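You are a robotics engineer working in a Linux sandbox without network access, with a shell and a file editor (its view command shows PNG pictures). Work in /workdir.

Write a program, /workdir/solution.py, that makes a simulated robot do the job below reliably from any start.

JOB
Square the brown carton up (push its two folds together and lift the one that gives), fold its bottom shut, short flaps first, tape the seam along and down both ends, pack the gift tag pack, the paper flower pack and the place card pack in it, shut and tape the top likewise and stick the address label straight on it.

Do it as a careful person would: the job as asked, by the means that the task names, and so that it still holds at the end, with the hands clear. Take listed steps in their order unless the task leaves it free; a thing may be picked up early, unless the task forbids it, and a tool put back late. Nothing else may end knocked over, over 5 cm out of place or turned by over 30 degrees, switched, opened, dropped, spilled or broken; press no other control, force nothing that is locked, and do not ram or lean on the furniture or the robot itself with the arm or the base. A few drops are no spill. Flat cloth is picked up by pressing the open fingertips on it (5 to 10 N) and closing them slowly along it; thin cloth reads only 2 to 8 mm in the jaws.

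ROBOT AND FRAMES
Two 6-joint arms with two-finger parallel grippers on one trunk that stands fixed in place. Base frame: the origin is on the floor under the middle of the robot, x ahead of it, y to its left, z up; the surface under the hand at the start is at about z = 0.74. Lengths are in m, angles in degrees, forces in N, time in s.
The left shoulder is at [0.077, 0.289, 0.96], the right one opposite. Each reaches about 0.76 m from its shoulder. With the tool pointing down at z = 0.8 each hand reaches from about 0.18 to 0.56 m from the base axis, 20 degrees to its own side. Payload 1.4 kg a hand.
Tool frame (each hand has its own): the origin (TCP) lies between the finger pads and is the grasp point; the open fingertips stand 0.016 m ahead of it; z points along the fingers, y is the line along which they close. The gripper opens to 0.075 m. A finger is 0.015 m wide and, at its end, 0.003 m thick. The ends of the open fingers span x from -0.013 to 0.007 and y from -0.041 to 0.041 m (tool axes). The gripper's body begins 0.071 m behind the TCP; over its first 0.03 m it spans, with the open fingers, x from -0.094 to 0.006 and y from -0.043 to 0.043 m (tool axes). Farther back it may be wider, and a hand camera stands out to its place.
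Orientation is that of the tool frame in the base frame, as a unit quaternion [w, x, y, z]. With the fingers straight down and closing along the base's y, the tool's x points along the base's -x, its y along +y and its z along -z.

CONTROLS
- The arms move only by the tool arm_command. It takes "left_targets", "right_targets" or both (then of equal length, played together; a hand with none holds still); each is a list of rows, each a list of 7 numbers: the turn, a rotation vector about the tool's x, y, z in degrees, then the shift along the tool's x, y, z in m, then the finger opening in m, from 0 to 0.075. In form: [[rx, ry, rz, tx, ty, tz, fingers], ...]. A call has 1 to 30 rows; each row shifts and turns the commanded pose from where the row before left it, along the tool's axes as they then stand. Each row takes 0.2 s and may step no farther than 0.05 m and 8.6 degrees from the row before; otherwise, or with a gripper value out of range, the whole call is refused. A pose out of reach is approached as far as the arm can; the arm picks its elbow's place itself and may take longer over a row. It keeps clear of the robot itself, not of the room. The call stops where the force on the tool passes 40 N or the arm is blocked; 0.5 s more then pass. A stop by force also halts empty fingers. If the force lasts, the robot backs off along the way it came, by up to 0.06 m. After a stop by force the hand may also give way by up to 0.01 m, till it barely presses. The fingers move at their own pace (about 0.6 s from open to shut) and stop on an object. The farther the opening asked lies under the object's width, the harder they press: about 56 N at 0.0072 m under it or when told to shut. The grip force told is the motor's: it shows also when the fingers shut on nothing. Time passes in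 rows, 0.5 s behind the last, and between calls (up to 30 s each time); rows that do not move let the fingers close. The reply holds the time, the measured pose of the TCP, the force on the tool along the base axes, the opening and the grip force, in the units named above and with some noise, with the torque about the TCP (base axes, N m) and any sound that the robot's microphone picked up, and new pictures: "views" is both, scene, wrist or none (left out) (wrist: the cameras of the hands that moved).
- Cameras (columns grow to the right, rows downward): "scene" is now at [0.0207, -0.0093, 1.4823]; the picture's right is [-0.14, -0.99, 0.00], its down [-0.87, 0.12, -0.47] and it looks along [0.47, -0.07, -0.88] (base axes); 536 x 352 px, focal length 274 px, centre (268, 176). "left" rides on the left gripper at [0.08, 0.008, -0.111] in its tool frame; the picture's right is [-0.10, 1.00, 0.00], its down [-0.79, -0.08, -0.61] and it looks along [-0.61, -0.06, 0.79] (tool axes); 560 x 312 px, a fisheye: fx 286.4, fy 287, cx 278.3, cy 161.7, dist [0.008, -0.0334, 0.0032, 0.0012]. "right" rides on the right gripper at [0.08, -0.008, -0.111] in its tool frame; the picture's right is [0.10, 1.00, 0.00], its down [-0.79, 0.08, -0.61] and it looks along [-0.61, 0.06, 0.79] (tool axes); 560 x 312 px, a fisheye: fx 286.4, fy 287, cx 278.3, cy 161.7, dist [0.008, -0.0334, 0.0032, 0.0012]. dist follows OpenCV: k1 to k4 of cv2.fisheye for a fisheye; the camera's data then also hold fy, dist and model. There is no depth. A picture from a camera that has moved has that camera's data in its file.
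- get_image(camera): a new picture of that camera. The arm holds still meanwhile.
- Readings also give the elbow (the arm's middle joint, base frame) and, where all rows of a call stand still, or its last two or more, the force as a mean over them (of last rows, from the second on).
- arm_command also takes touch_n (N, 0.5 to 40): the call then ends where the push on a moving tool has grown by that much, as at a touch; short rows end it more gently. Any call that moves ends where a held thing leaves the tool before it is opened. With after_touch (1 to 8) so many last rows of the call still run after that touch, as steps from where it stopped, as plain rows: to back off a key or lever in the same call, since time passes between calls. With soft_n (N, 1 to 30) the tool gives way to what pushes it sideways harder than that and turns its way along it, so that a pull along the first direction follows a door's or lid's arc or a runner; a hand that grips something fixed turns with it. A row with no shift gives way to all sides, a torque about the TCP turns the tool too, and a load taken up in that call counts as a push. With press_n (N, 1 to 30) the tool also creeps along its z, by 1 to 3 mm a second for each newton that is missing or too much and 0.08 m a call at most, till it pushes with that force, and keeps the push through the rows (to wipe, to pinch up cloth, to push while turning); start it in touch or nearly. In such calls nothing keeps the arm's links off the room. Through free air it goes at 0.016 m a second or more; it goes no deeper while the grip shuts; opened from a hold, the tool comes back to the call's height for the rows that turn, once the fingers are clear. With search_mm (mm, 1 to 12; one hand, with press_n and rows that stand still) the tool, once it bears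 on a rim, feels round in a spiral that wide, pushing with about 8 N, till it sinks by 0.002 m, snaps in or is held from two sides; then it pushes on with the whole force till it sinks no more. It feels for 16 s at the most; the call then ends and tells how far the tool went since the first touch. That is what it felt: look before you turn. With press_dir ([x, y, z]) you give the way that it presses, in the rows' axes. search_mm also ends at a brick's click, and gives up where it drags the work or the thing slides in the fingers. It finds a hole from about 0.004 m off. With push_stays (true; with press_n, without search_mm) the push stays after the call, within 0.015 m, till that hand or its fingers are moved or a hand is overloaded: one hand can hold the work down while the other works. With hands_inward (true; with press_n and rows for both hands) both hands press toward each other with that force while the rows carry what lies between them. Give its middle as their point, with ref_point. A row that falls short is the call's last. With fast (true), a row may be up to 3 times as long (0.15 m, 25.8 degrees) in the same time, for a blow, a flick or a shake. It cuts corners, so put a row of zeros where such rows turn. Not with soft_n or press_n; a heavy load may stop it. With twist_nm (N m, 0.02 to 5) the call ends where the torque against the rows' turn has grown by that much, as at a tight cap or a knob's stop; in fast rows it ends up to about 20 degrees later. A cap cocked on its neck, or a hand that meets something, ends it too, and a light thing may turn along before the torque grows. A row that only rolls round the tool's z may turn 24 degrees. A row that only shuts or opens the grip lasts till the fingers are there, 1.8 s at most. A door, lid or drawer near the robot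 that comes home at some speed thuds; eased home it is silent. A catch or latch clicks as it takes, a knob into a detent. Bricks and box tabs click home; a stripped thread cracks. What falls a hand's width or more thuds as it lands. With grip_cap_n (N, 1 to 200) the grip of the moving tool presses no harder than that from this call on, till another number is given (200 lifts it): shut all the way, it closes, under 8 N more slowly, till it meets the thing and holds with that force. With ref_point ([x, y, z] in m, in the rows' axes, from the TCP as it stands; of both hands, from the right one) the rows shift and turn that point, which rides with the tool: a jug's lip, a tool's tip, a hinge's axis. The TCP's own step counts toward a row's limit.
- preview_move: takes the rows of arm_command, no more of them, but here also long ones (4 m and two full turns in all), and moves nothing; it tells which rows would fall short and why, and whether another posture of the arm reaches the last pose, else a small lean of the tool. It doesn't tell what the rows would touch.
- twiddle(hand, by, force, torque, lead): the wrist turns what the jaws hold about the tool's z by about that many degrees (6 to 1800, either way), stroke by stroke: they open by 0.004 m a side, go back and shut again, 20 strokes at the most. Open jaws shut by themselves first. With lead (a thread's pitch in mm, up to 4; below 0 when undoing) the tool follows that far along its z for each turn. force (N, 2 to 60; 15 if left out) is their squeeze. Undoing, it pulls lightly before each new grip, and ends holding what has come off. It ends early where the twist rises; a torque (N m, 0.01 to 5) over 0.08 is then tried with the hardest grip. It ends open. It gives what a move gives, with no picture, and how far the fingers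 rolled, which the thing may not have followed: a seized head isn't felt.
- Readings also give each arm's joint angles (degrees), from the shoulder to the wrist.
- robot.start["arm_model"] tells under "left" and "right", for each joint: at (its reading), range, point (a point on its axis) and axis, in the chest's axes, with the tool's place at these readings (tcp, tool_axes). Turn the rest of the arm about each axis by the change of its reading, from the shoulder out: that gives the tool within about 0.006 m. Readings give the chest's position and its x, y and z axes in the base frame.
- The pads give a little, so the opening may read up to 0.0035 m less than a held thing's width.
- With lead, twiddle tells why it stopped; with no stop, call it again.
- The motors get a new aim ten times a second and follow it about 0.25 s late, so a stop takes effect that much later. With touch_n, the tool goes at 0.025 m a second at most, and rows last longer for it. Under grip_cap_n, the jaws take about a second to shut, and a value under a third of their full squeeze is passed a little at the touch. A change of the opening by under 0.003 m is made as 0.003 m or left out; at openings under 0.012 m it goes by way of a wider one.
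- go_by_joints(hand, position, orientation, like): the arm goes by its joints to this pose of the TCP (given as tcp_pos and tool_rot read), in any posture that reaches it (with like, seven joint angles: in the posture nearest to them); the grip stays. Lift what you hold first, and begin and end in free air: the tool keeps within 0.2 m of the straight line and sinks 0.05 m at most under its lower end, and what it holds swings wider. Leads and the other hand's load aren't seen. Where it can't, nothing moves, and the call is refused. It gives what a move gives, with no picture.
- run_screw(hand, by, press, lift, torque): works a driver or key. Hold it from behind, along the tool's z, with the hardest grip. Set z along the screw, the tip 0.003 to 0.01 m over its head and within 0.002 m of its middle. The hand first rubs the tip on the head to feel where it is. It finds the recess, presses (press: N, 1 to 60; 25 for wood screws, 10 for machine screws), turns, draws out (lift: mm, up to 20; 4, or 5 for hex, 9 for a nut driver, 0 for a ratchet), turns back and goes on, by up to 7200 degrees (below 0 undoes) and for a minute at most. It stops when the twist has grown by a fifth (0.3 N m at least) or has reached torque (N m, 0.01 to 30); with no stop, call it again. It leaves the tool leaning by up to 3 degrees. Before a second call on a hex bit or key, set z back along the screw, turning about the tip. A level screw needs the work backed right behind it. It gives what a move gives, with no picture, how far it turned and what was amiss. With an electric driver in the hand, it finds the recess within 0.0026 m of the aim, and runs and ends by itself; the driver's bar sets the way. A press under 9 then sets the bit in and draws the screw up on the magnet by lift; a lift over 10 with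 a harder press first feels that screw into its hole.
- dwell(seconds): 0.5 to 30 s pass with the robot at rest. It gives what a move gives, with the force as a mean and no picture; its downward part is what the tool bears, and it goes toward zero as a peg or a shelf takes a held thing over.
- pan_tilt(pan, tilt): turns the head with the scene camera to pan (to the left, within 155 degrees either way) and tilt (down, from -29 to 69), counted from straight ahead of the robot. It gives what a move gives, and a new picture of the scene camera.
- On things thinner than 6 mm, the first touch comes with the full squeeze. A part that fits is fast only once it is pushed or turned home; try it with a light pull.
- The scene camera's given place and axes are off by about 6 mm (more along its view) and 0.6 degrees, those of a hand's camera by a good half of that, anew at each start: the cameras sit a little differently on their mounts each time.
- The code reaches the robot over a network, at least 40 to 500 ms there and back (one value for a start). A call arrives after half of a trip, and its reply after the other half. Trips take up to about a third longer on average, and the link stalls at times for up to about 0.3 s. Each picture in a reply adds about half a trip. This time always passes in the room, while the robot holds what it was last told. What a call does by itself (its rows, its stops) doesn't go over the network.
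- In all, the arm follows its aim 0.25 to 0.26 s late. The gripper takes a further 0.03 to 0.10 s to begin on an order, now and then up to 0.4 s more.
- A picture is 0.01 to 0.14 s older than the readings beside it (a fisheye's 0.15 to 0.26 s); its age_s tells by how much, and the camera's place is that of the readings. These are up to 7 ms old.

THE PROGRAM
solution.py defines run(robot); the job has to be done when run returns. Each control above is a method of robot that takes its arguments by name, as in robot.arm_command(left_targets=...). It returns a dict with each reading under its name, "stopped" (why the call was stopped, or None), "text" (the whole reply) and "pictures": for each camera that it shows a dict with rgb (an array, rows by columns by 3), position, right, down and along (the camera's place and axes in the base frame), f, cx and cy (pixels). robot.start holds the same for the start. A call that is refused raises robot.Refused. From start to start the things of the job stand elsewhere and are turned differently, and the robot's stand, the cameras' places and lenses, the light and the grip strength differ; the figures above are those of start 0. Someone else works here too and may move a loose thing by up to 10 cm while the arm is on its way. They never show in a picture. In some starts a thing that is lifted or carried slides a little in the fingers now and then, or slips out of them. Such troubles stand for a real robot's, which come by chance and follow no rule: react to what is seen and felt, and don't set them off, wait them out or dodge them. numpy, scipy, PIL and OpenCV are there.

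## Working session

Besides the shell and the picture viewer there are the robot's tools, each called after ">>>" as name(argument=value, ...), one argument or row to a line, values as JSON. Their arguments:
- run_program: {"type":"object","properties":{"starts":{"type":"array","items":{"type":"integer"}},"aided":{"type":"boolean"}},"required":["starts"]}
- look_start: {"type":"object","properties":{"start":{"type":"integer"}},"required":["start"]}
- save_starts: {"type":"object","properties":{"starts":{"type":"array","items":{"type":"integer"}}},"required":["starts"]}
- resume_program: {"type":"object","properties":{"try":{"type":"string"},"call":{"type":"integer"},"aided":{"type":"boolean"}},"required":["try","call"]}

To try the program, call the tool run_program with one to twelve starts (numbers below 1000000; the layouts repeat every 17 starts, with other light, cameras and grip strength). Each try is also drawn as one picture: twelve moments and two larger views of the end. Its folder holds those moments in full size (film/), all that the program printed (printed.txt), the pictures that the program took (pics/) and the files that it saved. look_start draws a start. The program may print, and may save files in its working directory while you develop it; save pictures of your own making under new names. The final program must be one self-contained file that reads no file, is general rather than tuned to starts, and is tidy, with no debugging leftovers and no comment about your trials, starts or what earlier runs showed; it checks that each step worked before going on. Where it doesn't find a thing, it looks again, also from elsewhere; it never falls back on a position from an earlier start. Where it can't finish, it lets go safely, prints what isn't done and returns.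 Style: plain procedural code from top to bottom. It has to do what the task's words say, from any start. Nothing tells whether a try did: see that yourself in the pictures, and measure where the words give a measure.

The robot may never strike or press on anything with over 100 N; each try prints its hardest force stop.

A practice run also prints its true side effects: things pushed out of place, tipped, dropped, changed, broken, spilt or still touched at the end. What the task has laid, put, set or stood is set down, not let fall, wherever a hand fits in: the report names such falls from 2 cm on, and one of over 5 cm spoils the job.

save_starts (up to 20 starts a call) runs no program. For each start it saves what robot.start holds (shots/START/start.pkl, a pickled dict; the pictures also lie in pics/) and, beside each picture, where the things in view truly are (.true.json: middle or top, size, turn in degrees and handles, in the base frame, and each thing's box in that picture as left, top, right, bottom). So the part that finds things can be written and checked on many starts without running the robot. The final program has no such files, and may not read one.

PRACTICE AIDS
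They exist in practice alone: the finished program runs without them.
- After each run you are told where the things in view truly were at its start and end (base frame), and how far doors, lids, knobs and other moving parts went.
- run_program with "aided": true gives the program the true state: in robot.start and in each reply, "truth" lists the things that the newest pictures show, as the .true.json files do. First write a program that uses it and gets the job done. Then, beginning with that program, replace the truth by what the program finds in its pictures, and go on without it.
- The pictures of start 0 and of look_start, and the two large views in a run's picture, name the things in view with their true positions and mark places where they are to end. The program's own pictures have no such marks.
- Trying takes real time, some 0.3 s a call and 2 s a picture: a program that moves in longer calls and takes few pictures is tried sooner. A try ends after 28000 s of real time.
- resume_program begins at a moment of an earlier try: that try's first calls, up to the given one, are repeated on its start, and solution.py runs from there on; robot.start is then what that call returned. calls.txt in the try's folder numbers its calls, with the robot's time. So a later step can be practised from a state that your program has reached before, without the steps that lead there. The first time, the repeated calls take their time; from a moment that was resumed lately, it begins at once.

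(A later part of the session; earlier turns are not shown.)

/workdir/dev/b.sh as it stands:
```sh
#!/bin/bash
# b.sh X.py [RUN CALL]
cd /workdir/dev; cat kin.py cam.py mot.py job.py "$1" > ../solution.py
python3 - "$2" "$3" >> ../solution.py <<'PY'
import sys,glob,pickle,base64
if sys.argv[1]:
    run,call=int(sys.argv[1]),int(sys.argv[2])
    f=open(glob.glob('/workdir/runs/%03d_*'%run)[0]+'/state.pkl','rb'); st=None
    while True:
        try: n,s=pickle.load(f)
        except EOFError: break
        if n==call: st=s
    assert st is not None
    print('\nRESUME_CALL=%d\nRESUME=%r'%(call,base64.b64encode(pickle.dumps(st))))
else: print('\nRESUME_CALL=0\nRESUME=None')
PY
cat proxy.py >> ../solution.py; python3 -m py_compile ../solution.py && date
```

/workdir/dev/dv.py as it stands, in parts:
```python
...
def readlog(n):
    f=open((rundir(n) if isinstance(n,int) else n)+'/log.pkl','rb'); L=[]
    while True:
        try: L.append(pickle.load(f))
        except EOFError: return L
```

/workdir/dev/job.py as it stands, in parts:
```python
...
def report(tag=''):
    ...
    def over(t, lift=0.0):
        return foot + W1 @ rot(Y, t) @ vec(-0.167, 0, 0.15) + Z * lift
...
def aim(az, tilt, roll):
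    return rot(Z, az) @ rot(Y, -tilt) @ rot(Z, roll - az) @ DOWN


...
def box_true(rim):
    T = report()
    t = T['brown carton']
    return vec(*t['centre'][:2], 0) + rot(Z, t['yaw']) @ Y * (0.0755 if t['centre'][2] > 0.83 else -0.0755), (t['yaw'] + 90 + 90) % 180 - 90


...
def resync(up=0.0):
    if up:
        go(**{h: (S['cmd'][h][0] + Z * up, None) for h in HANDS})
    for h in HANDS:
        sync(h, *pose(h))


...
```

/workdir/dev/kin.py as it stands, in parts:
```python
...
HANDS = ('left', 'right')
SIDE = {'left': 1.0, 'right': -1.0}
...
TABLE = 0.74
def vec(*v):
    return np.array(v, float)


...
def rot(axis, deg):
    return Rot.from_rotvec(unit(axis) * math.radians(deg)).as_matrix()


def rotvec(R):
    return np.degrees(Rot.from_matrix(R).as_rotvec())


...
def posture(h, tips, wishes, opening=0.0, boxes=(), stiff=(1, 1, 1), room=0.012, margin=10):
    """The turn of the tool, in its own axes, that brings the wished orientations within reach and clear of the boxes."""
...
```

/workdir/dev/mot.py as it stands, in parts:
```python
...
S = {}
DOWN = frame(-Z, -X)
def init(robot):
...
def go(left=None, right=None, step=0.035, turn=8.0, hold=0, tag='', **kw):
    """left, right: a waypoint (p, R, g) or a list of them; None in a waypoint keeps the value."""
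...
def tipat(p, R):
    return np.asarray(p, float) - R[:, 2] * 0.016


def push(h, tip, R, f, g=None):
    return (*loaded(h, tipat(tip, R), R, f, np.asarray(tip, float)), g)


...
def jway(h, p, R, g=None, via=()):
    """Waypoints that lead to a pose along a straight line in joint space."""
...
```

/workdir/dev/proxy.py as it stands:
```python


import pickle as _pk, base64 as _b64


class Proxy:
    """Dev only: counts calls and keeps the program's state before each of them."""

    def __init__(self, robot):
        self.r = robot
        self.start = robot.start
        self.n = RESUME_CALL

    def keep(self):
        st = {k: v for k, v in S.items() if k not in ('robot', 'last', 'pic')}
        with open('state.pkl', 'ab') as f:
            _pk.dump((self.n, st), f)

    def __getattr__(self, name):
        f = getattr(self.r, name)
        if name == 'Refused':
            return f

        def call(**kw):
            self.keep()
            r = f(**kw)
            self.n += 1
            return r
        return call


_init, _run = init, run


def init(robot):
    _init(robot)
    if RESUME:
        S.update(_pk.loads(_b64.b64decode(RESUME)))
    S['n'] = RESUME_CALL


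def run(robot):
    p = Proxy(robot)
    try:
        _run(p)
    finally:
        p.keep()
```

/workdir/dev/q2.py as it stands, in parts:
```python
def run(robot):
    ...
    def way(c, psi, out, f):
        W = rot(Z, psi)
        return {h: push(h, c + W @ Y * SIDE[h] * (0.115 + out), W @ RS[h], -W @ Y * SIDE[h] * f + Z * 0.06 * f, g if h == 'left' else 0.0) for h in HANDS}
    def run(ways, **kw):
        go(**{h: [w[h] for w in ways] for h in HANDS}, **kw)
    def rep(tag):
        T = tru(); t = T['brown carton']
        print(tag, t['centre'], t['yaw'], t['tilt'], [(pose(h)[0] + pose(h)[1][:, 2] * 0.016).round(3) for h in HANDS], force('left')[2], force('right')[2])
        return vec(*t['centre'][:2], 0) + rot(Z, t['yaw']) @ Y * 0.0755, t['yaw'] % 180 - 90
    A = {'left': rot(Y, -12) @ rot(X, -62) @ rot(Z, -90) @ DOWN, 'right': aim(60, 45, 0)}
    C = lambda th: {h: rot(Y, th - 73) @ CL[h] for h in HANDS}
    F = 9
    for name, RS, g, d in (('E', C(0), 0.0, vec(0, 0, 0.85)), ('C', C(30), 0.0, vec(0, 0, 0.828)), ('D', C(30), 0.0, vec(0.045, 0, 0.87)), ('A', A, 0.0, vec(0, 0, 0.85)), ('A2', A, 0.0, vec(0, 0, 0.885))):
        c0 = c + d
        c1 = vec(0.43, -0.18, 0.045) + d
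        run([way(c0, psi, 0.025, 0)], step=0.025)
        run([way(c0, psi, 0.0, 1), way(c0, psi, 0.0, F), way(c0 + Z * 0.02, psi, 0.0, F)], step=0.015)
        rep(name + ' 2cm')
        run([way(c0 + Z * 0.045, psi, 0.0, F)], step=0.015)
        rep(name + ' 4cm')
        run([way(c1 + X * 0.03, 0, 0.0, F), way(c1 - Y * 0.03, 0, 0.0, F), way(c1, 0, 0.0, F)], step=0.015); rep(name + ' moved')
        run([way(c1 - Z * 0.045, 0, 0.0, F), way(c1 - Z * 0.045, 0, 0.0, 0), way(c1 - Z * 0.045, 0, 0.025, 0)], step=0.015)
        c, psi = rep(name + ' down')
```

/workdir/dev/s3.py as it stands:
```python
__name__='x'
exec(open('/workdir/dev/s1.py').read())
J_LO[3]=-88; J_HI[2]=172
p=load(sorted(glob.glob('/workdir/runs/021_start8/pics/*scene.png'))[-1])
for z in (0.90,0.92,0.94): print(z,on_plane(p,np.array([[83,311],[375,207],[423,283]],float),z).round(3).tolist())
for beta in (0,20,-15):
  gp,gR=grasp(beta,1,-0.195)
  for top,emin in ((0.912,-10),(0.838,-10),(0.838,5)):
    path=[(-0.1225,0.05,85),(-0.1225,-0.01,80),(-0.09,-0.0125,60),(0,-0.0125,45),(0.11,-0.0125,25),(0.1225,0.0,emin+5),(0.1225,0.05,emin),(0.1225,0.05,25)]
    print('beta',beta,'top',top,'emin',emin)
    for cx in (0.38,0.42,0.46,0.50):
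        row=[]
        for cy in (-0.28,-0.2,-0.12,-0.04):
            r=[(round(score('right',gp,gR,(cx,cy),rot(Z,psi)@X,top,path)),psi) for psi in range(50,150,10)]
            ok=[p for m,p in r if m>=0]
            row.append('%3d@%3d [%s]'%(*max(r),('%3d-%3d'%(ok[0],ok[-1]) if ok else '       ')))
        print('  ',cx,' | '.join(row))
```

>>> resume_program(
  try="runs/044_start0",
  call=168,
  aided=true,
)

```text
start 0: the program ran to its end; ended at 416 s after 50 calls; force stops 0; side effects: none; picture: runs/055_start0/film.png
truly, at the start (base frame, m): brown carton middle [0.417, -0.15, 0.742], turned -90.0 degrees; gift tag pack middle [0.37, 0.026, 0.752], turned 28.0 degrees; brown carton inside top [0.377, -0.15, 0.818], turned -90.0 degrees; paper flower pack middle [0.328, 0.137, 0.757], turned -158.0 degrees; place card pack middle [0.443, 0.137, 0.755], turned -147.0 degrees; address label middle [0.544, 0.1, 0.815], turned -90.0 degrees; brown carton front bottom flap middle [0.333, -0.15, 0.742], turned to 0.0 degrees (shut 90.0, open 0.0); brown carton left bottom flap middle [0.337, -0.115, 0.748], turned to 0.0 degrees (shut 90.0, open 0.0); brown carton back bottom flap middle [0.333, -0.3, 0.751], turned to 0.0 degrees (shut 90.0, open 0.0); brown carton left wall middle [0.417, -0.115, 0.748], turned to 2.0 degrees (shut 90.0, open 0.0); brown carton back wall middle [0.417, -0.3, 0.751], turned to 178.0 degrees (shut 90.0, open 0.0); brown carton front top flap middle [0.501, -0.15, 0.742], turned to 0.0 degrees (shut 90.0, open 0.0); brown carton left top flap middle [0.497, -0.115, 0.748], turned to 0.0 degrees (shut 90.0, open 0.0); brown carton back top flap middle [0.501, -0.3, 0.751], turned to 0.0 degrees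 (shut 90.0, open 0.0); label feeder middle [0.577, 0.1, 0.777], turned -90.0 degrees; blue tape gun middle [0.457, -0.515, 0.769], turned 0.0 degrees
truly, at the end (base frame, m): brown carton middle [0.508, -0.181, 0.861], turned 89.0 degrees; gift tag pack middle [0.37, 0.026, 0.752], turned 28.0 degrees; brown carton inside top [0.431, -0.18, 0.901], turned 89.0 degrees; paper flower pack middle [0.328, 0.137, 0.757], turned -158.0 degrees; place card pack middle [0.443, 0.137, 0.755], turned -147.0 degrees; address label middle [0.544, 0.1, 0.815], turned -90.0 degrees; brown carton right wall middle [0.432, -0.065, 0.861], turned to 87.4 degrees (shut 90.0, open 0.0); brown carton left wall middle [0.43, -0.288, 0.861], turned to 87.4 degrees (shut 90.0, open 0.0); brown carton left bottom flap middle [0.432, -0.25, 0.902], turned to 92.2 degrees (shut 90.0, open 0.0); brown carton right bottom flap middle [0.43, -0.103, 0.903], turned to 90.0 degrees (shut 90.0, open 0.0); brown carton right top flap middle [0.432, -0.065, 0.782], turned to -0.0 degrees (shut 90.0, open 0.0); brown carton left top flap middle [0.43, -0.288, 0.782], turned to -0.0 degrees (shut 90.0, open 0.0); brown carton front bottom flap middle [0.47, -0.18, 0.907], turned to 90.0 degrees (shut 90.0, open 0.0); brown carton back bottom flap middle [0.393, -0.173, 0.907], turned to 89.8 degrees (shut 90.0, open 0.0); brown carton back wall middle [0.354, -0.172, 0.861], turned to 92.6 degrees (shut 90.0, open 0.0); brown carton back top flap middle [0.356, -0.173, 0.778], turned to 1.8 degrees (shut 90.0, open 0.0)
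truly, parts that move: brown carton front bottom flap turns from 90 (shut) to 0 (open) degrees: 0 at the start, 0 to 90.1 on the way, 90 at the end; brown carton left bottom flap turns from 90 (shut) to 0 (open) degrees: 0 at the start, 0 to 92.4 on the way, 92.2 at the end; brown carton back bottom flap turns from 90 (shut) to 0 (open) degrees: 0 at the start, 0 to 90 on the way, 89.8 at the end; brown carton left wall turns from 90 (shut) to 0 (open) degrees: 2 at the start, 2 to 87.4 on the way, 87.4 at the end; brown carton back wall turns from 90 (shut) to 0 (open) degrees: 178 at the start, 92.6 to 178 on the way, 92.6 at the end; brown carton front top flap turns from 90 (shut) to 0 (open) degrees: 0 at the start, 0 to 1.7 on the way, 1.4 at the end; brown carton left top flap turns from 90 (shut) to 0 (open) degrees: 0 at the start, 0 to 0 on the way, -0 at the end; brown carton back top flap turns from 90 (shut) to 0 (open) degrees: 0 at the start, 0 to 3.4 on the way, 1.8 at the end
     wall [87.4] [0.491, -0.173, 0.861] 94.0 90 in [0.414, -0.179, 0.901] bB 90 fB 90 lB 92 rB 90 bT 3 lT -0 rT -0 []
E 2cm [0.493, -0.174, 0.877] 94.0 89 [array([ 0.408, -0.064,  0.867]), array([ 0.423, -0.292,  0.871])] -2.7 -1.9
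E 4cm [0.492, -0.173, 0.902] 94.0 89 [array([ 0.406, -0.064,  0.891]), array([ 0.424, -0.292,  0.897])] -3.5 -1.5
E moved [0.505, -0.18, 0.9] 90.0 89 [array([ 0.428, -0.066,  0.891]), array([ 0.428, -0.293,  0.897])] -3.1 -2.4
E down [0.509, -0.182, 0.861] 90.0 90 [array([ 0.431, -0.041,  0.849]), array([ 0.43 , -0.322,  0.85 ])] -1.3 -0.6
C 2cm [0.513, -0.179, 0.861] 93.0 90 [array([ 0.435, -0.07 ,  0.853]), array([ 0.431, -0.296,  0.85 ])] -1.4 -1.7
C 4cm [0.513, -0.179, 0.861] 92.0 90 [array([ 0.436, -0.069,  0.88 ]), array([ 0.432, -0.296,  0.874])] -3.0 -1.7
C moved [0.512, -0.176, 0.864] 92.0 90 [array([ 0.431, -0.067,  0.875]), array([ 0.429, -0.293,  0.875])] -1.2 -1.0
C down [0.515, -0.174, 0.861] 94.0 90 [array([ 0.429, -0.04 ,  0.827]), array([ 0.431, -0.319,  0.828])] -3.4 0.6
D 2cm [0.514, -0.176, 0.861] 95.0 90 [array([ 0.478, -0.068,  0.895]), array([ 0.492, -0.293,  0.89 ])] -3.1 -2.1
D 4cm [0.514, -0.179, 0.861] 95.0 90 [array([ 0.472, -0.086,  0.932]), array([ 0.485, -0.282,  0.923])] -2.3 -2.4
D moved [0.514, -0.179, 0.861] 95.0 90 [array([ 0.468, -0.089,  0.935]), array([ 0.468, -0.28 ,  0.926])] -0.5 -1.7
D down [0.519, -0.177, 0.861] 93.0 90 [array([ 0.478, -0.043,  0.877]), array([ 0.474, -0.317,  0.874])] 1.9 -0.5
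A 2cm [0.52, -0.177, 0.874] 93.0 90 [array([ 0.44 , -0.069,  0.873]), array([ 0.447, -0.292,  0.87 ])] -3.2 -0.7
A 4cm [0.52, -0.178, 0.9] 92.0 90 [array([ 0.442, -0.069,  0.898]), array([ 0.446, -0.292,  0.896])] -1.4 -0.9
A moved [0.506, -0.18, 0.899] 89.0 89 [array([ 0.433, -0.067,  0.9  ]), array([ 0.427, -0.291,  0.895])] -1.0 -0.4
A down [0.507, -0.18, 0.861] 90.0 90 [array([ 0.431, -0.041,  0.849]), array([ 0.43 , -0.32 ,  0.851])] -0.8 0.9
A2 2cm [0.508, -0.181, 0.876] 89.0 90 [array([ 0.435, -0.068,  0.91 ]), array([ 0.43 , -0.291,  0.904])] -2.0 -1.8
A2 4cm [0.508, -0.181, 0.901] 89.0 90 [array([ 0.434, -0.067,  0.934]), array([ 0.429, -0.292,  0.931])] -1.5 -1.8
A2 moved [0.507, -0.183, 0.901] 89.0 91 [array([ 0.434, -0.068,  0.933]), array([ 0.428, -0.292,  0.931])] -0.8 0.3
A2 down [0.508, -0.181, 0.861] 89.0 90 [array([ 0.432, -0.041,  0.887]), array([ 0.43 , -0.321,  0.885])] -1.2 -0.3
```

```bash
cd /workdir; python3 - <<'E'
s=open('dev/q2.py').read()
a=s.index("    for name, RS"); b=s.index("        c0 = c + d")
s=s[:a]+"""    d = vec(0, 0, 0.85); g = 0.0
    for name, RS in (('lC rA', {'left': C(30)['left'], 'right': A['right']}), ('lA rC', {'left': A['left'], 'right': C(30)['right']}), ('C60', C(60)), ('C85', C(85)), ('C30', C(30))):
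"""+s[b:]
s=s.replace("""        run([way(c0, psi, 0.0, 1), way(c0, psi, 0.0, F), way(c0 + Z * 0.02, psi, 0.0, F)], step=0.015)
        rep(name + ' 2cm')
""","""        run([way(c0, psi, 0.0, 1), way(c0, psi, 0.0, F), way(c0 + Z * 0.01, psi, 0.0, F)], step=0.015)
        rep(name + ' 1cm')
        run([way(c0 + Z * 0.02, psi, 0.0, F)], step=0.015)
        rep(name + ' 2cm')
""").replace("""        run([way(c1 + X * 0.03, 0, 0.0, F), way(c1 - Y * 0.03, 0, 0.0, F), way(c1, 0, 0.0, F)], step=0.015); rep(name + ' moved')
""","""        c1 = c0 + Z * 0.045
""").replace("way(c1 - Z * 0.045, 0,","way(c1 - Z * 0.045, psi,").replace("print(tag, t['centre']","print(tag, [T.get('brown carton %s wall' % n, {}).get('centre', [0] * 3)[2] for n in ('right', 'left')], t['centre']")
open('dev/q2.py','w').write(s)
E
dev/b.sh q2.py 44 168
```

```text
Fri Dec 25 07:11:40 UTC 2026
```

>>> resume_program(
  try="runs/044_start0",
  call=168,
  aided=true,
)

```text
start 0: the program ran to its end; ended at 407 s after 50 calls; force stops 0; side effects: none; picture: runs/056_start0/film.png
truly, at the start (base frame, m): brown carton middle [0.417, -0.15, 0.742], turned -90.0 degrees; gift tag pack middle [0.37, 0.026, 0.752], turned 28.0 degrees; brown carton inside top [0.377, -0.15, 0.818], turned -90.0 degrees; paper flower pack middle [0.328, 0.137, 0.757], turned -158.0 degrees; place card pack middle [0.443, 0.137, 0.755], turned -147.0 degrees; address label middle [0.544, 0.1, 0.815], turned -90.0 degrees; brown carton front bottom flap middle [0.333, -0.15, 0.742], turned to 0.0 degrees (shut 90.0, open 0.0); brown carton left bottom flap middle [0.337, -0.115, 0.748], turned to 0.0 degrees (shut 90.0, open 0.0); brown carton back bottom flap middle [0.333, -0.3,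 0.751], turned to 0.0 degrees (shut 90.0, open 0.0); brown carton left wall middle [0.417, -0.115, 0.748], turned to 2.0 degrees (shut 90.0, open 0.0); brown carton back wall middle [0.417, -0.3, 0.751], turned to 178.0 degrees (shut 90.0, open 0.0); brown carton front top flap middle [0.501, -0.15, 0.742], turned to 0.0 degrees (shut 90.0, open 0.0); brown carton left top flap middle [0.497, -0.115, 0.748], turned to 0.0 degrees (shut 90.0, open 0.0); brown carton back top flap middle [0.501, -0.3, 0.751], turned to 0.0 degrees (shut 90.0, open 0.0); label feeder middle [0.577, 0.1, 0.777], turned -90.0 degrees; blue tape gun middle [0.457, -0.515, 0.769], turned 0.0 degrees
truly, at the end (base frame, m): brown carton middle [0.511, -0.167, 0.861], turned 99.0 degrees; gift tag pack middle [0.37, 0.026, 0.752], turned 28.0 degrees; brown carton inside top [0.435, -0.179, 0.901], turned 99.0 degrees; paper flower pack middle [0.328, 0.137, 0.757], turned -158.0 degrees; place card pack middle [0.443, 0.137, 0.755], turned -147.0 degrees; address label middle [0.544, 0.1, 0.815], turned -90.0 degrees; brown carton left wall middle [0.452, -0.286, 0.861], turned to 87.4 degrees (shut 90.0, open 0.0); brown carton right wall middle [0.418, -0.065, 0.861], turned to 87.4 degrees (shut 90.0, open 0.0); brown carton right top flap middle [0.418, -0.065, 0.782], turned to -0.0 degrees (shut 90.0, open 0.0); brown carton left bottom flap middle [0.448, -0.248, 0.902], turned to 92.4 degrees (shut 90.0, open 0.0); brown carton right bottom flap middle [0.422, -0.103, 0.903], turned to 90.3 degrees (shut 90.0, open 0.0); brown carton left top flap middle [0.452, -0.286, 0.782], turned to -0.0 degrees (shut 90.0, open 0.0); brown carton back bottom flap middle [0.396, -0.178,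 0.907], turned to 89.9 degrees (shut 90.0, open 0.0); brown carton front bottom flap middle [0.474, -0.173, 0.907], turned to 90.0 degrees (shut 90.0, open 0.0); brown carton back wall middle [0.359, -0.184, 0.861], turned to 92.6 degrees (shut 90.0, open 0.0); brown carton back top flap middle [0.36, -0.184, 0.778], turned to 2.7 degrees (shut 90.0, open 0.0)
truly, parts that move: brown carton front bottom flap turns from 90 (shut) to 0 (open) degrees: 0 at the start, 0 to 90.1 on the way, 90 at the end; brown carton left bottom flap turns from 90 (shut) to 0 (open) degrees: 0 at the start, 0 to 92.4 on the way, 92.4 at the end; brown carton back bottom flap turns from 90 (shut) to 0 (open) degrees: 0 at the start, 0 to 90 on the way, 89.9 at the end; brown carton left wall turns from 90 (shut) to 0 (open) degrees: 2 at the start, 2 to 87.4 on the way, 87.4 at the end; brown carton back wall turns from 90 (shut) to 0 (open) degrees: 178 at the start, 92.6 to 178 on the way, 92.6 at the end; brown carton front top flap turns from 90 (shut) to 0 (open) degrees: 0 at the start, 0 to 1.7 on the way, 1.4 at the end; brown carton left top flap turns from 90 (shut) to 0 (open) degrees: 0 at the start, 0 to 0 on the way, -0 at the end; brown carton back top flap turns from 90 (shut) to 0 (open) degrees: 0 at the start, 0 to 3.4 on the way, 2.7 at the end
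.5 -1.7
C60 2cm [0.861, 0.863] [0.496, -0.169, 0.862] 98.0 90 [array([ 0.41 , -0.068,  0.874]), array([ 0.43 , -0.292,  0.87 ])] -3.4 -0.5
C60 4cm [0.861, 0.864] [0.496, -0.169, 0.862] 98.0 90 [array([ 0.411, -0.067,  0.899]), array([ 0.431, -0.292,  0.897])] -2.5 -0.6
C60 down [0.861, 0.861] [0.497, -0.165, 0.861] 99.0 90 [array([ 0.404, -0.037,  0.847]), array([ 0.434, -0.318,  0.85 ])] 0.0 0.0
   !! reach right -17.4 [-20.  70.  43. 100.  58.  32.]
     right hand out of reach, approached as far as the arm can: row 4 (row 4: joint 4 at its end (1 is at the shoulder); short by 0.004 m and 6.0 degrees)
   !! reach right -16.1 [-17.  64.  52.  99.  52.  35.]
     right hand out of reach, approached as far as the arm can: row 1 (row 1: joint 4 at its end (1 is at the shoulder); short by 0.008 m and 3.0 degrees)
C85 1cm [0.861, 0.861] [0.497, -0.165, 0.861] 99.0 90 [array([ 0.402, -0.046,  0.85 ]), array([ 0.451, -0.317,  0.837])] 0.0 -0.9
   !! reach right -17.8 [-17.  63.  52. 101.  52.  35.]
     right hand out of reach, approached as far as the arm can: row 1 (row 1: joint 4 at its end (1 is at the shoulder); short by 0.009 m and 2.0 degrees)
C85 2cm [0.861, 0.861] [0.497, -0.165, 0.861] 99.0 90 [array([ 0.405, -0.054,  0.857]), array([ 0.45 , -0.315,  0.838])] -1.0 -0.4
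   !! reach right -22.2 [-17.  62.  49. 105.  52.  35.]
     right hand out of reach, approached as far as the arm can: row 1 (row 1: joint 4 at its end (1 is at the shoulder); short by 0.011 m and 2.0 degrees)
C85 4cm [0.861, 0.861] [0.497, -0.165, 0.861] 99.0 90 [array([ 0.406, -0.059,  0.867]), array([ 0.447, -0.312,  0.841])] 0.0 -2.0
   !! reach right -17.4 [-20.  70.  43. 100.  58.  32.]
     right hand out of reach, approached as far as the arm can: row 1 (row 1: joint 4 at its end (1 is at the shoulder); short by 0.011 m and 4.0 degrees)
C85 down [0.861, 0.861] [0.498, -0.169, 0.861] 99.0 90 [array([ 0.408, -0.067,  0.87 ]), array([ 0.448, -0.308,  0.842])] -0.3 -0.7
C30 1cm [0.861, 0.877] [0.505, -0.162, 0.869] 101.0 90 [array([ 0.407, -0.067,  0.857]), array([ 0.43 , -0.289,  0.874])] -1.4 -0.4
C30 2cm [0.86, 0.882] [0.501, -0.167, 0.871] 98.0 90 [array([ 0.407, -0.067,  0.867]), array([ 0.43 , -0.289,  0.884])] -3.6 -0.2
C30 4cm [0.861, 0.879] [0.502, -0.169, 0.87] 99.0 90 [array([ 0.408, -0.066,  0.894]), array([ 0.432, -0.289,  0.911])] -2.7 0.5
C30 down [0.861, 0.861] [0.511, -0.167, 0.861] 99.0 90 [array([ 0.403, -0.043,  0.851]), array([ 0.433, -0.316,  0.862])] -1.6 0.8
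```

```bash
cd /workdir; head -12 runs/056_start0/printed.txt | cut -c1-170
```

```text
     wall [87.4] [0.491, -0.173, 0.861] 94.0 90 in [0.414, -0.179, 0.901] bB 90 fB 90 lB 92 rB 90 bT 3 lT -0 rT -0 []
lC rA 1cm [0.861, 0.869] [0.492, -0.172, 0.865] 94.0 90 [array([ 0.409, -0.066,  0.862]), array([ 0.422, -0.29 ,  0.86 ])] -1.5 -1.4
lC rA 2cm [0.861, 0.881] [0.491, -0.172, 0.871] 94.0 90 [array([ 0.408, -0.065,  0.872]), array([ 0.421, -0.289,  0.872])] -2.8 -0.6
lC rA 4cm [0.887, 0.905] [0.491, -0.172, 0.896] 94.0 89 [array([ 0.408, -0.065,  0.898]), array([ 0.421, -0.29 ,  0.896])] -3.0 -2.3
lC rA down [0.861, 0.861] [0.493, -0.174, 0.861] 94.0 90 [array([ 0.406, -0.039,  0.849]), array([ 0.425, -0.32 ,  0.851])] -2.3 1.0
lA rC 1cm [0.861, 0.861] [0.494, -0.172, 0.861] 95.0 90 [array([ 0.412, -0.067,  0.865]), array([ 0.423, -0.292,  0.863])] -2.2 -2.5
lA rC 2cm [0.861, 0.861] [0.494, -0.172, 0.861] 95.0 90 [array([ 0.411, -0.067,  0.876]), array([ 0.424, -0.293,  0.871])] -1.1 -1.8
lA rC 4cm [0.861, 0.861] [0.494, -0.172, 0.861] 95.0 90 [array([ 0.412, -0.067,  0.899]), array([ 0.425, -0.293,  0.897])] -1.5 -2.4
lA rC down [0.861, 0.861] [0.494, -0.171, 0.861] 96.0 90 [array([ 0.408, -0.04 ,  0.851]), array([ 0.428, -0.319,  0.848])] -2.0 0.2
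C60 1cm [0.861, 0.862] [0.496, -0.169, 0.862] 98.0 90 [array([ 0.409, -0.068,  0.864]), array([ 0.43 , -0.292,  0.86 ])] -2.5 -1.7
C60 2cm [0.861, 0.863] [0.496, -0.169, 0.862] 98.0 90 [array([ 0.41 , -0.068,  0.874]), array([ 0.43 , -0.292,  0.87 ])] -3.4 -0.5
C60 4cm [0.861, 0.864] [0.496, -0.169, 0.862] 98.0 90 [array([ 0.411, -0.067,  0.899]), array([ 0.431, -0.292,  0.897])] -2.5 -0.6
```

```bash
cd /workdir
cat >> dev/job.py <<'E'


def flip(c0, psi0, c1, F=8, z0=0.805, dx=-0.015, g=0.0):
    RR = aim(60, 45, 0)

    def way(c, psi, z, th, b, out, f):
        B = rot(Z, psi) @ rot(Y, th - 12)
        u = B @ Y
        R = B @ rot(X, b - 90) @ rot(Z, -90) @ DOWN
        return {'left': push('left', c + Z * z + u * (0.112 + out), R, -u * f + Z * 0.1 * f, g),
                'right': push('right', c + Z * z - u * (0.112 + out), RR, u * f + Z * 0.1 * f, 0.0)}

    def run(ways, **kw):
        go(**{h: [w[h] for w in ways] for h in HANDS}, **kw)
    c0 = c0 + rot(Z, psi0) @ X * dx
    w = way(c0, psi0, 0.93, 0, 30, 0.04, 0)
    go(**{h: jway(h, *w[h]) for h in HANDS}, turn=8.5, step=0.045)
    run([way(c0, psi0, z0, 0, 30, 0.025, 0)], step=0.025)
    run([way(c0, psi0, z0, 0, 30, 0.0, 1), way(c0, psi0, z0, 0, 30, 0.0, F)], step=0.01)
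    report('clasped')
    ways = [way(c0, psi0, z0 + 0.04, 0, 30, 0, F)]
    z1 = TABLE + 0.907 - z0
    for k in np.linspace(0, 1, 13)[1:]:
        ways.append(way(c0 + (c1 - c0) * min(1, 2 * k), np.interp(k, [0, 0.5, 1], [psi0, -10, -20]), np.interp(k, [0, 0.3, 0.8, 1], [z0 + 0.04, 0.89, 0.89, z1 + 0.03]),
                        180 * k, np.interp(k, [0, 0.5, 1], [28, -5, -35]), 0, F))
    for i in range(0, 13, 2):
        run(ways[max(0, i - 1):i + 1], step=0.015, turn=6)
        report(i * 15)
    run([way(c1, -20, z1 - 0.008, 180, -35, 0, F)], step=0.008)
    report('down')
    run([way(c1, -20, z1, 180, -35, 0, 0), way(c1, -20, z1, 180, -35, 0.025, 0), way(c1, -20, 0.95, 180, -35, 0.04, 0)], step=0.015)
    report('free')
E
cat > dev/q1.py <<'E'


def run(robot):
    init(robot); S['quiet'] = 2
    rim = 0.907
    resync(0.07)
    c, psi = box_true(rim)
    print(c, psi)
    flip(c, psi, vec(0.42, -0.20, 0))
E
dev/b.sh q1.py 44 168
```

```text
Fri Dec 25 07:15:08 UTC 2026
```

>>> resume_program(
  try="runs/044_start0",
  call=168,
  aided=true,
)

```text
start 0: the program ran to its end; ended at 389 s after 26 calls; force stops 0; side effects: none; picture: runs/057_start0/film.png
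truly, at the start (base frame, m): brown carton middle [0.417, -0.15, 0.742], turned -90.0 degrees; gift tag pack middle [0.37, 0.026, 0.752], turned 28.0 degrees; brown carton inside top [0.377, -0.15, 0.818], turned -90.0 degrees; paper flower pack middle [0.328, 0.137, 0.757], turned -158.0 degrees; place card pack middle [0.443, 0.137, 0.755], turned -147.0 degrees; address label middle [0.544, 0.1, 0.815], turned -90.0 degrees; brown carton front bottom flap middle [0.333, -0.15, 0.742], turned to 0.0 degrees (shut 90.0, open 0.0); brown carton left bottom flap middle [0.337, -0.115, 0.748], turned to 0.0 degrees (shut 90.0, open 0.0); brown carton back bottom flap middle [0.333, -0.3, 0.751], turned to 0.0 degrees (shut 90.0, open 0.0); brown carton left wall middle [0.417, -0.115, 0.748], turned to 2.0 degrees (shut 90.0, open 0.0); brown carton back wall middle [0.417, -0.3, 0.751], turned to 178.0 degrees (shut 90.0, open 0.0); brown carton front top flap middle [0.501, -0.15, 0.742], turned to 0.0 degrees (shut 90.0, open 0.0); brown carton left top flap middle [0.497, -0.115, 0.748], turned to 0.0 degrees (shut 90.0, open 0.0); brown carton back top flap middle [0.501, -0.3, 0.751], turned to 0.0 degrees (shut 90.0, open 0.0); label feeder middle [0.577, 0.1, 0.777], turned -90.0 degrees; blue tape gun middle [0.457, -0.515, 0.769], turned 0.0 degrees
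truly, at the end (base frame, m): brown carton middle [0.33, -0.164, 0.787], turned 68.0 degrees; gift tag pack middle [0.37, 0.026, 0.752], turned 28.0 degrees; paper flower pack middle [0.328, 0.137, 0.757], turned -158.0 degrees; place card pack middle [0.443, 0.137, 0.755], turned -147.0 degrees; address label middle [0.544, 0.1, 0.815], turned -90.0 degrees; brown carton right top flap middle [0.443, -0.086, 0.867], turned to 1.4 degrees (shut 90.0, open 0.0); brown carton left top flap middle [0.362, -0.292, 0.867], turned to 1.3 degrees (shut 90.0, open 0.0); brown carton right wall middle [0.444, -0.085, 0.788], turned to 87.4 degrees (shut 90.0, open 0.0); brown carton left wall middle [0.362, -0.293, 0.788], turned to 87.4 degrees (shut 90.0, open 0.0); brown carton back top flap middle [0.473, -0.213, 0.871], turned to 3.4 degrees (shut 90.0, open 0.0); brown carton front top flap middle [0.331, -0.164, 0.871], turned to 1.1 degrees (shut 90.0, open 0.0); brown carton right bottom flap middle [0.431, -0.121, 0.746], turned to 90.3 degrees (shut 90.0, open 0.0); brown carton left bottom flap middle [0.374, -0.257, 0.747], turned to 92.3 degrees (shut 90.0, open 0.0); brown carton back wall middle [0.475, -0.214, 0.788], turned to 92.6 degrees (shut 90.0, open 0.0); label feeder middle [0.577, 0.1, 0.777], turned -90.0 degrees; brown carton back bottom flap middle [0.44, -0.2, 0.742], turned to 89.9 degrees (shut 90.0, open 0.0)
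truly, parts that move: brown carton front bottom flap turns from 90 (shut) to 0 (open) degrees: 0 at the start, 0 to 90.1 on the way, 90 at the end; brown carton left bottom flap turns from 90 (shut) to 0 (open) degrees: 0 at the start, 0 to 92.4 on the way, 92.3 at the end; brown carton back bottom flap turns from 90 (shut) to 0 (open) degrees: 0 at the start, 0 to 90 on the way, 89.9 at the end; brown carton left wall turns from 90 (shut) to 0 (open) degrees: 2 at the start, 2 to 87.4 on the way, 87.4 at the end; brown carton back wall turns from 90 (shut) to 0 (open) degrees: 178 at the start, 92.6 to 178 on the way, 92.6 at the end; brown carton front top flap turns from 90 (shut) to 0 (open) degrees: 0 at the start, 0 to 1.7 on the way, 1.1 at the end; brown carton left top flap turns from 90 (shut) to 0 (open) degrees: 0 at the start, 0 to 2.5 on the way, 1.3 at the end; brown carton back top flap turns from 90 (shut) to 0 (open) degrees: 0 at the start, 0 to 3.4 on the way, 3.4 at the end
     wall [87.4] [0.491, -0.173, 0.861] 94.0 90 in [0.414, -0.179, 0.901] bB 90 fB 90 lB 92 rB 90 bT 3 lT -0 rT -0 []
[ 0.4157 -0.1783  0.    ] 4.0
    clasped wall [87.4] [0.492, -0.171, 0.861] 95.0 90 in [0.416, -0.178, 0.901] bB 90 fB 90 lB 92 rB 90 bT 3 fT 2 lT 2 rT 2 []
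    0 wall [87.4] [0.511, -0.174, 0.847] 93.0 61 in [0.463, -0.176, 0.918] bB 90 fB 90 lB 92 rB 90 bT 3 fT 1 lT 2 rT 2 []
    30 wall [87.4] [0.433, -0.189, 0.759] 83.0 22 in None bB 90 fB 90 lB 92 rB 90 bT 3 fT 1 lT 2 rT 2 []
    60 wall [87.4] [0.392, -0.191, 0.78] 77.0 47 in [0.473, -0.208, 0.804] bB 90 lB 92 rB 90 bT 3 fT 1 lT 2 rT 2 []
    90 wall [87.4] [0.348, -0.185, 0.805] 75.0 76 in [0.429, -0.209, 0.786] bB 90 lB 92 rB 90 bT 3 fT 1 lT 2 rT 2 []
    120 wall [87.4] [0.334, -0.176, 0.826] 72.0 89 in None bB 90 fB 90 lB 92 rB 90 bT 3 fT 1 lT 2 rT 2 []
    150 wall [87.4] [0.358, -0.184, 0.789] 72.0 67 in [0.44, -0.211, 0.782] bB 90 lB 92 rB 90 bT 3 fT 1 lT 2 rT 2 []
    180 wall [87.4] [0.349, -0.172, 0.788] 68.0 75 in [0.427, -0.204, 0.77] bB 90 lB 92 rB 90 bT 3 fT 1 lT 2 rT 2 []
    down wall [87.4] [0.331, -0.164, 0.788] 69.0 90 in None bB 90 fB 90 lB 92 rB 90 bT 3 fT 1 lT 2 rT 2 []
    free wall [87.4] [0.33, -0.164, 0.787] 68.0 90 in None bB 90 lB 92 rB 90 bT 3 fT 1 lT 1 rT 1 []
```

```bash
cd /workdir
cat >> dev/job.py <<'E'


def flip(c0, psi0, c1, F=8, z0=0.805, dx=-0.012):
    RR = aim(60, 45, 0)

    def way(c, psi, z, th, out, f):
        B = rot(Z, psi) @ rot(Y, th - 20)
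        u = B @ Y
        R = B @ rot(X, np.interp(th, [0, 75, 130], [30, 5, -15]) - 90) @ rot(Z, -90) @ DOWN
        return {'left': push('left', c + Z * z + u * (0.112 + out), R, -u * f + Z * 0.1 * f, 0.0),
                'right': push('right', c + Z * z - u * (0.112 + out), RR, u * f + Z * 0.1 * f, 0.0)}

    def run(ways, **kw):
        go(**{h: [w[h] for w in ways] for h in HANDS}, **kw)
    c0 = c0 + rot(Z, psi0) @ X * dx
    w = way(c0, psi0, 0.93, 0, 0.04, 0)
    go(**{h: jway(h, *w[h]) for h in HANDS}, turn=8.5, step=0.045)
    run([way(c0, psi0, z0, 0, 0.025, 0)], step=0.025)
    run([way(c0, psi0, z0, 0, 0.0, 1), way(c0, psi0, z0, 0, 0.0, F)], step=0.01)
    z1 = TABLE + 0.907 - z0
    for k, z, th in ((0.3, 0.845, 25), (0.6, 0.858, 55), (0.8, 0.87, 90), (0.9, 0.892, 125)):
        run([way(c0 + (c1 - c0) * k, psi0 * (1 - k), z, th, 0, F)], step=0.008, turn=6)
        report(th)
    run([way(c1, 0, z1 - 0.008, 130, 0, F)], step=0.008)
    report('down')
    run([way(c1, 0, z1, 130, 0, 0), way(c1, 0, z1, 130, 0.025, 0), way(c1, 0, 0.95, 100, 0.04, 0)], step=0.015)
    report('free')


def short_flaps(c, yaw, rim, over=150, waits=(4,), r0=0.058):
    W = rot(Z, yaw)

    def tip(h, a, r=r0, out=0.0):
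        s = SIDE[h]
        F = W @ rot(X, s * a)
        return vec(*c[:2], rim - 0.004) + W @ Y * s * 0.108 + F @ vec(0, s * (0.004 + out), r)
    R = {}
    for h in HANDS:
        wish = W @ rot(X, -SIDE[h] * 26) @ rot(Z, -SIDE[h] * 90) @ DOWN
        R[h] = wish @ posture(h, [tip(h, 0, out=0.03), tip(h, 60), tip(h, over)], [wish] * 3, stiff=(1, 3, 1))
        print(h, rotvec(wish.T @ R[h]))

    def way(h, *a, **k):
        return tipat(tip(h, *a, **k), R[h]), R[h], 0.0
    go(**{h: jway(h, *way(h, 0, 0.10, 0.04)) for h in HANDS}, step=0.045, turn=8.5)
    go(**{h: [way(h, 0, out=0.03)] for h in HANDS}, step=0.02)
    go(**{h: [way(h, 0)] + [way(h, a) for a in (15, 30, 45, 60, 75, 90)] for h in HANDS}, step=0.01)
    report('90')
    for wait in waits:
        go(**{h: [way(h, a) for a in (90, 105, 120, over)] for h in HANDS}, step=0.01)
        S['robot'].dwell(seconds=wait)
        report('over')
        go(**{h: [way(h, a) for a in (110, 90, 70, 50)] for h in HANDS}, step=0.015)
        report('rest after %s' % wait)
    go(**{h: [way(h, 30, 0.11, 0.02)] for h in HANDS}, step=0.015)
E
grep -n "short_flaps" -A12 dev/s3.py dev/s4.py | head -60; cat > dev/q1.py <<'E'


def run(robot):
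    init(robot); S['quiet'] = 2
    rim = 0.907
    resync(0.07)
    c, psi = box_true(rim)
    print(c, psi)
    flip(c, psi, vec(0.44, -0.17, 0))
    c, psi = box_true(rim)
    print(c, psi, S['n'])
    short_flaps(c, psi, 0.838, over=128, waits=(5, 10, 15, 30))
E
dev/b.sh q1.py 44 168
```

```text
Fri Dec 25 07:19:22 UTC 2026
```

>>> resume_program(
  try="runs/044_start0",
  call=168,
  aided=true,
)

```text
start 0: the program ran to its end; ended at 474 s after 45 calls; force stops 9, the hardest at 55 N; side effects: order carton left top is still touched; order carton right top is still touched; picture: runs/058_start0/film.png
truly, at the start (base frame, m): brown carton middle [0.417, -0.15, 0.742], turned -90.0 degrees; gift tag pack middle [0.37, 0.026, 0.752], turned 28.0 degrees; brown carton inside top [0.377, -0.15, 0.818], turned -90.0 degrees; paper flower pack middle [0.328, 0.137, 0.757], turned -158.0 degrees; place card pack middle [0.443, 0.137, 0.755], turned -147.0 degrees; address label middle [0.544, 0.1, 0.815], turned -90.0 degrees; brown carton front bottom flap middle [0.333, -0.15, 0.742], turned to 0.0 degrees (shut 90.0, open 0.0); brown carton left bottom flap middle [0.337, -0.115, 0.748], turned to 0.0 degrees (shut 90.0, open 0.0); brown carton back bottom flap middle [0.333, -0.3, 0.751], turned to 0.0 degrees (shut 90.0, open 0.0); brown carton left wall middle [0.417, -0.115, 0.748], turned to 2.0 degrees (shut 90.0, open 0.0); brown carton back wall middle [0.417, -0.3, 0.751], turned to 178.0 degrees (shut 90.0, open 0.0); brown carton front top flap middle [0.501, -0.15, 0.742], turned to 0.0 degrees (shut 90.0, open 0.0); brown carton left top flap middle [0.497, -0.115, 0.748], turned to 0.0 degrees (shut 90.0, open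 0.0); brown carton back top flap middle [0.501, -0.3, 0.751], turned to 0.0 degrees (shut 90.0, open 0.0); label feeder middle [0.577, 0.1, 0.777], turned -90.0 degrees; blue tape gun middle [0.457, -0.515, 0.769], turned 0.0 degrees
truly, at the end (base frame, m): brown carton middle [0.387, -0.177, 0.825], turned 91.0 degrees; gift tag pack middle [0.37, 0.026, 0.752], turned 28.0 degrees; paper flower pack middle [0.328, 0.137, 0.757], turned -158.0 degrees; place card pack middle [0.443, 0.137, 0.755], turned -147.0 degrees; address label middle [0.54, 0.108, 0.815], turned -95.0 degrees; brown carton right top flap middle [0.468, -0.059, 0.894], turned to 2.4 degrees (shut 90.0, open 0.0); brown carton left top flap middle [0.472, -0.279, 0.903], turned to 2.5 degrees (shut 90.0, open 0.0); brown carton right wall middle [0.462, -0.061, 0.814], turned to 87.6 degrees (shut 90.0, open 0.0); brown carton left wall middle [0.466, -0.285, 0.824], turned to 87.6 degrees (shut 90.0, open 0.0); brown carton front top flap middle [0.395, -0.173, 0.908], turned to 1.5 degrees (shut 90.0, open 0.0); brown carton back top flap middle [0.545, -0.165, 0.896], turned to 3.3 degrees (shut 90.0, open 0.0); brown carton right bottom flap middle [0.461, -0.101, 0.774], turned to 89.7 degrees (shut 90.0, open 0.0); brown carton left bottom flap middle [0.461, -0.248, 0.78], turned to 89.7 degrees (shut 90.0, open 0.0); brown carton back wall middle [0.54, -0.169, 0.813], turned to 92.4 degrees (shut 90.0, open 0.0); brown carton front bottom flap middle [0.422, -0.179, 0.777], turned to 90.0 degrees (shut 90.0, open 0.0); brown carton back bottom flap middle [0.499, -0.171, 0.77], turned to 90.0 degrees (shut 90.0, open 0.0)
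truly, parts that move: brown carton front bottom flap turns from 90 (shut) to 0 (open) degrees: 0 at the start, 0 to 90.1 on the way, 90 at the end; brown carton left bottom flap turns from 90 (shut) to 0 (open) degrees: 0 at the start, 0 to 92.4 on the way, 89.7 at the end; brown carton back bottom flap turns from 90 (shut) to 0 (open) degrees: 0 at the start, 0 to 90.1 on the way, 90 at the end; brown carton left wall turns from 90 (shut) to 0 (open) degrees: 2 at the start, 2 to 87.6 on the way, 87.6 at the end; brown carton back wall turns from 90 (shut) to 0 (open) degrees: 178 at the start, 92.4 to 178 on the way, 92.4 at the end; brown carton front top flap turns from 90 (shut) to 0 (open) degrees: 0 at the start, 0 to 1.7 on the way, 1.5 at the end; brown carton left top flap turns from 90 (shut) to 0 (open) degrees: 0 at the start, 0 to 2.5 on the way, 2.5 at the end; brown carton back top flap turns from 90 (shut) to 0 (open) degrees: 0 at the start, 0 to 3.4 on the way, 3.3 at the end
87] 100.0 90 in None bB 90 fB 90 lB 90 rB 90 bT 3 fT 1 lT 2 rT 2 []
     stopped in row 6 (right hand): the force on the tool passed its limit at 47 N (the readings are from after the stop); the commanded pose is now the measured one
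    over wall [87.4] [0.37, -0.181, 0.787] 100.0 90 in None bB 90 fB 90 lB 90 rB 90 bT 3 fT 1 lT 2 rT 2 []
     stopped in row 4 (right hand): the force on the tool passed its limit at 51 N (the readings are from after the stop); the commanded pose is now the measured one
    rest after 5 wall [87.4] [0.37, -0.181, 0.787] 100.0 90 in None bB 90 fB 90 lB 90 rB 90 bT 3 fT 1 lT 2 rT 2 []
     stopped in row 6 (right hand): the force on the tool passed its limit at 47 N (the readings are from after the stop); the commanded pose is now the measured one
    over wall [87.5] [0.37, -0.181, 0.787] 100.0 90 in None bB 90 fB 90 lB 90 rB 90 bT 3 fT 1 lT 2 rT 2 []
     stopped in row 4 (right hand): the force on the tool passed its limit at 52 N (the readings are from after the stop); the commanded pose is now the measured one
    rest after 10 wall [87.5] [0.369, -0.181, 0.787] 100.0 90 in None bB 90 fB 90 lB 90 rB 90 bT 3 fT 1 lT 2 rT 2 []
     stopped in row 8 (right hand): the force on the tool passed its limit at 45 N (the readings are from after the stop); the commanded pose is now the measured one
    over wall [87.5] [0.369, -0.181, 0.787] 100.0 90 in None bB 90 fB 90 lB 90 rB 90 bT 3 fT 1 lT 2 rT 2 []
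     stopped in row 5 (right hand): the force on the tool passed its limit at 55 N (the readings are from after the stop); the commanded pose is now the measured one
    rest after 15 wall [87.5] [0.369, -0.181, 0.787] 100.0 90 in None bB 90 fB 90 lB 90 rB 90 bT 3 fT 1 lT 1 rT 2 []
     stopped in row 9 (right hand): the force on the tool passed its limit at 43 N (the readings are from after the stop); the commanded pose is now the measured one
    over wall [87.6] [0.37, -0.18, 0.787] 99.0 90 in None bB 90 fB 90 lB 90 rB 90 bT 3 fT 1 lT 1 rT 2 []
     stopped in row 6 (right hand): the force on the tool passed its limit at 49 N (the readings are from after the stop); the commanded pose is now the measured one
    rest after 30 wall [87.6] [0.37, -0.18, 0.787] 99.0 90 in None bB 90 fB 90 lB 90 rB 90 bT 3 fT 1 lT 1 rT 2 []
   !! reach left -22.6 [ 43.  64.  14.  84.  71. -49.]
     left hand out of reach, approached as far as the arm can: row 6 (row 6: the arm can't take that pose from this posture; short by 0.009 m and 1.0 degrees)
```

```bash
cd /workdir; head -20 runs/058_start0/printed.txt | cut -c1-170; grep -n "pic\|get_image" runs/058_start0/calls.txt | tail -22 | head -12 | tr '\n' ' '
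```

```text
     wall [87.4] [0.491, -0.173, 0.861] 94.0 90 in [0.414, -0.179, 0.901] bB 90 fB 90 lB 92 rB 90 bT 3 lT -0 rT -0 []
[ 0.4157 -0.1783  0.    ] 4.0
    25 wall [87.4] [0.524, -0.176, 0.848] 91.0 61 in [0.476, -0.178, 0.92] bB 90 lB 92 rB 90 bT 3 fT 1 lT 2 rT 2 []
    55 wall [87.4] [0.463, -0.174, 0.755] 87.0 14 in None bB 90 fB 90 lB 92 rB 90 bT 3 fT 1 lT 2 rT 2 []
    90 wall [87.4] [0.451, -0.173, 0.761] 86.0 24 in None bB 90 fB 90 lB 92 rB 90 bT 3 fT 1 lT 2 rT 2 []
    125 wall [87.4] [0.387, -0.17, 0.794] 85.0 63 in [0.473, -0.178, 0.794] bB 90 lB 92 rB 90 bT 3 fT 1 lT 2 rT 2 []
    down wall [87.4] [0.36, -0.164, 0.787] 85.0 90 in None bB 90 fB 90 lB 92 rB 90 bT 3 fT 1 lT 2 rT 2 []
    free wall [87.4] [0.36, -0.164, 0.787] 85.0 90 in None bB 90 lB 91 rB 90 bT 3 fT 1 lT 2 rT 1 []
     wall [87.4] [0.36, -0.164, 0.787] 85.0 90 in None bB 90 lB 91 rB 90 bT 3 fT 1 lT 2 rT 1 []
[ 0.4352 -0.1706  0.    ] -5.0 188
left [-2.4098 -0.3062  0.8084]
right [ 0.1749  0.0993 -0.0302]
     stopped in row 11 (right hand): the force on the tool passed its limit at 50 N (the readings are from after the stop); the commanded pose is now the measured one
    90 wall [87.4] [0.37, -0.181, 0.787] 100.0 90 in None bB 90 fB 90 lB 90 rB 90 bT 3 fT 1 lT 2 rT 2 []
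     stopped in row 6 (right hand): the force on the tool passed its limit at 47 N (the readings are from after the stop); the commanded pose is now the measured one
    over wall [87.4] [0.37, -0.181, 0.787] 100.0 90 in None bB 90 fB 90 lB 90 rB 90 bT 3 fT 1 lT 2 rT 2 []
     stopped in row 4 (right hand): the force on the tool passed its limit at 51 N (the readings are from after the stop); the commanded pose is now the measured one
    rest after 5 wall [87.4] [0.37, -0.181, 0.787] 100.0 90 in None bB 90 fB 90 lB 90 rB 90 bT 3 fT 1 lT 2 rT 2 []
     stopped in row 6 (right hand): the force on the tool passed its limit at 47 N (the readings are from after the stop); the commanded pose is now the measured one
    over wall [87.5] [0.37, -0.181, 0.787] 100.0 90 in None bB 90 fB 90 lB 90 rB 90 bT 3 fT 1 lT 2 rT 2 []
128:128 262.1 s get_image 131:131 269.1 s get_image 132:132 269.2 s get_image 162:162 349.1 s get_image 168:168 360.0 s get_image 172:172 362.8 s get_image 177:177 372.9 s get_image 179:179 374.8 s get_image 181:181 376.9 s get_image 183:183 379.1 s get_image 185:185 381.4 s get_image 187:187 384.6 s get_image 
```

```bash
cd /workdir; python3 dev/v.py last 3 1.4 s2@130,60,480,290 s4@130,60,480,290 s6:10@130,60,480,290; python3 - <<'E'
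exec(open('/workdir/dev/dv.py').read())
for n,k,tag,cmd,r,p in readlog(58):
    if 186<=n<=193 and k=='go': print(n,{h:c[0].round(3) for h,c in cmd.items()},r['left_tcp_pos'],r['right_tcp_pos'],r['right_ft_force'],r['right_joint angles'],r['stopped'])
E
```

```text
/workdir/runs/058_start0 18 (1467, 644)
186 {'left': array([ 0.439, -0.002,  0.95 ]), 'right': array([ 0.434, -0.332,  0.961])} [0.4382, -0.0025, 0.949] [0.4352, -0.3321, 0.96] [0.7, 0.4, -2.2] [-21.3, 23.0, 0.0, 89.0, 59.5, 45.8, -17.8] None
189 {'left': array([ 0.448, -0.012,  0.948]), 'right': array([ 0.421, -0.329,  0.948])} [0.4478, -0.0131, 0.9476] [0.4218, -0.3299, 0.947] [0.0, -0.6, -0.9] [-10.1, 21.1, 0.0, 86.5, 74.6, 63.8, -95.3] None
190 {'left': array([ 0.448, -0.022,  0.906]), 'right': array([ 0.422, -0.319,  0.906])} [0.4481, -0.023, 0.9098] [0.4238, -0.3192, 0.9059] [-0.3, -0.3, 0.6] [-8.4, 22.2, 0.0, 94.3, 64.8, 63.8, -93.7] None
191 {'left': array([ 0.44 , -0.114,  0.852]), 'right': array([ 0.43 , -0.227,  0.852])} [0.4412, -0.0422, 0.9055] [0.4218, -0.2987, 0.9034] [-0.1, -2.3, 4.8] [2.0, 20.2, 0.0, 97.1, 59.9, 79.2, -81.0] stopped in row 11 (right hand): the force on the tool passed its limit at 50 N (the readings are from after the stop); the commanded pose is now the measured one
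193 {'left': array([ 0.44 , -0.104,  0.816]), 'right': array([ 0.429, -0.237,  0.816])} [0.4374, -0.0404, 0.9021] [0.4166, -0.3022, 0.8993] [-2.1, -2.9, 8.9] [2.5, 20.0, 0.0, 98.4, 59.4, 81.4, -80.1] stopped in row 6 (right hand): the force on the tool passed its limit at 47 N (the readings are from after the stop); the commanded pose is now the measured one
```

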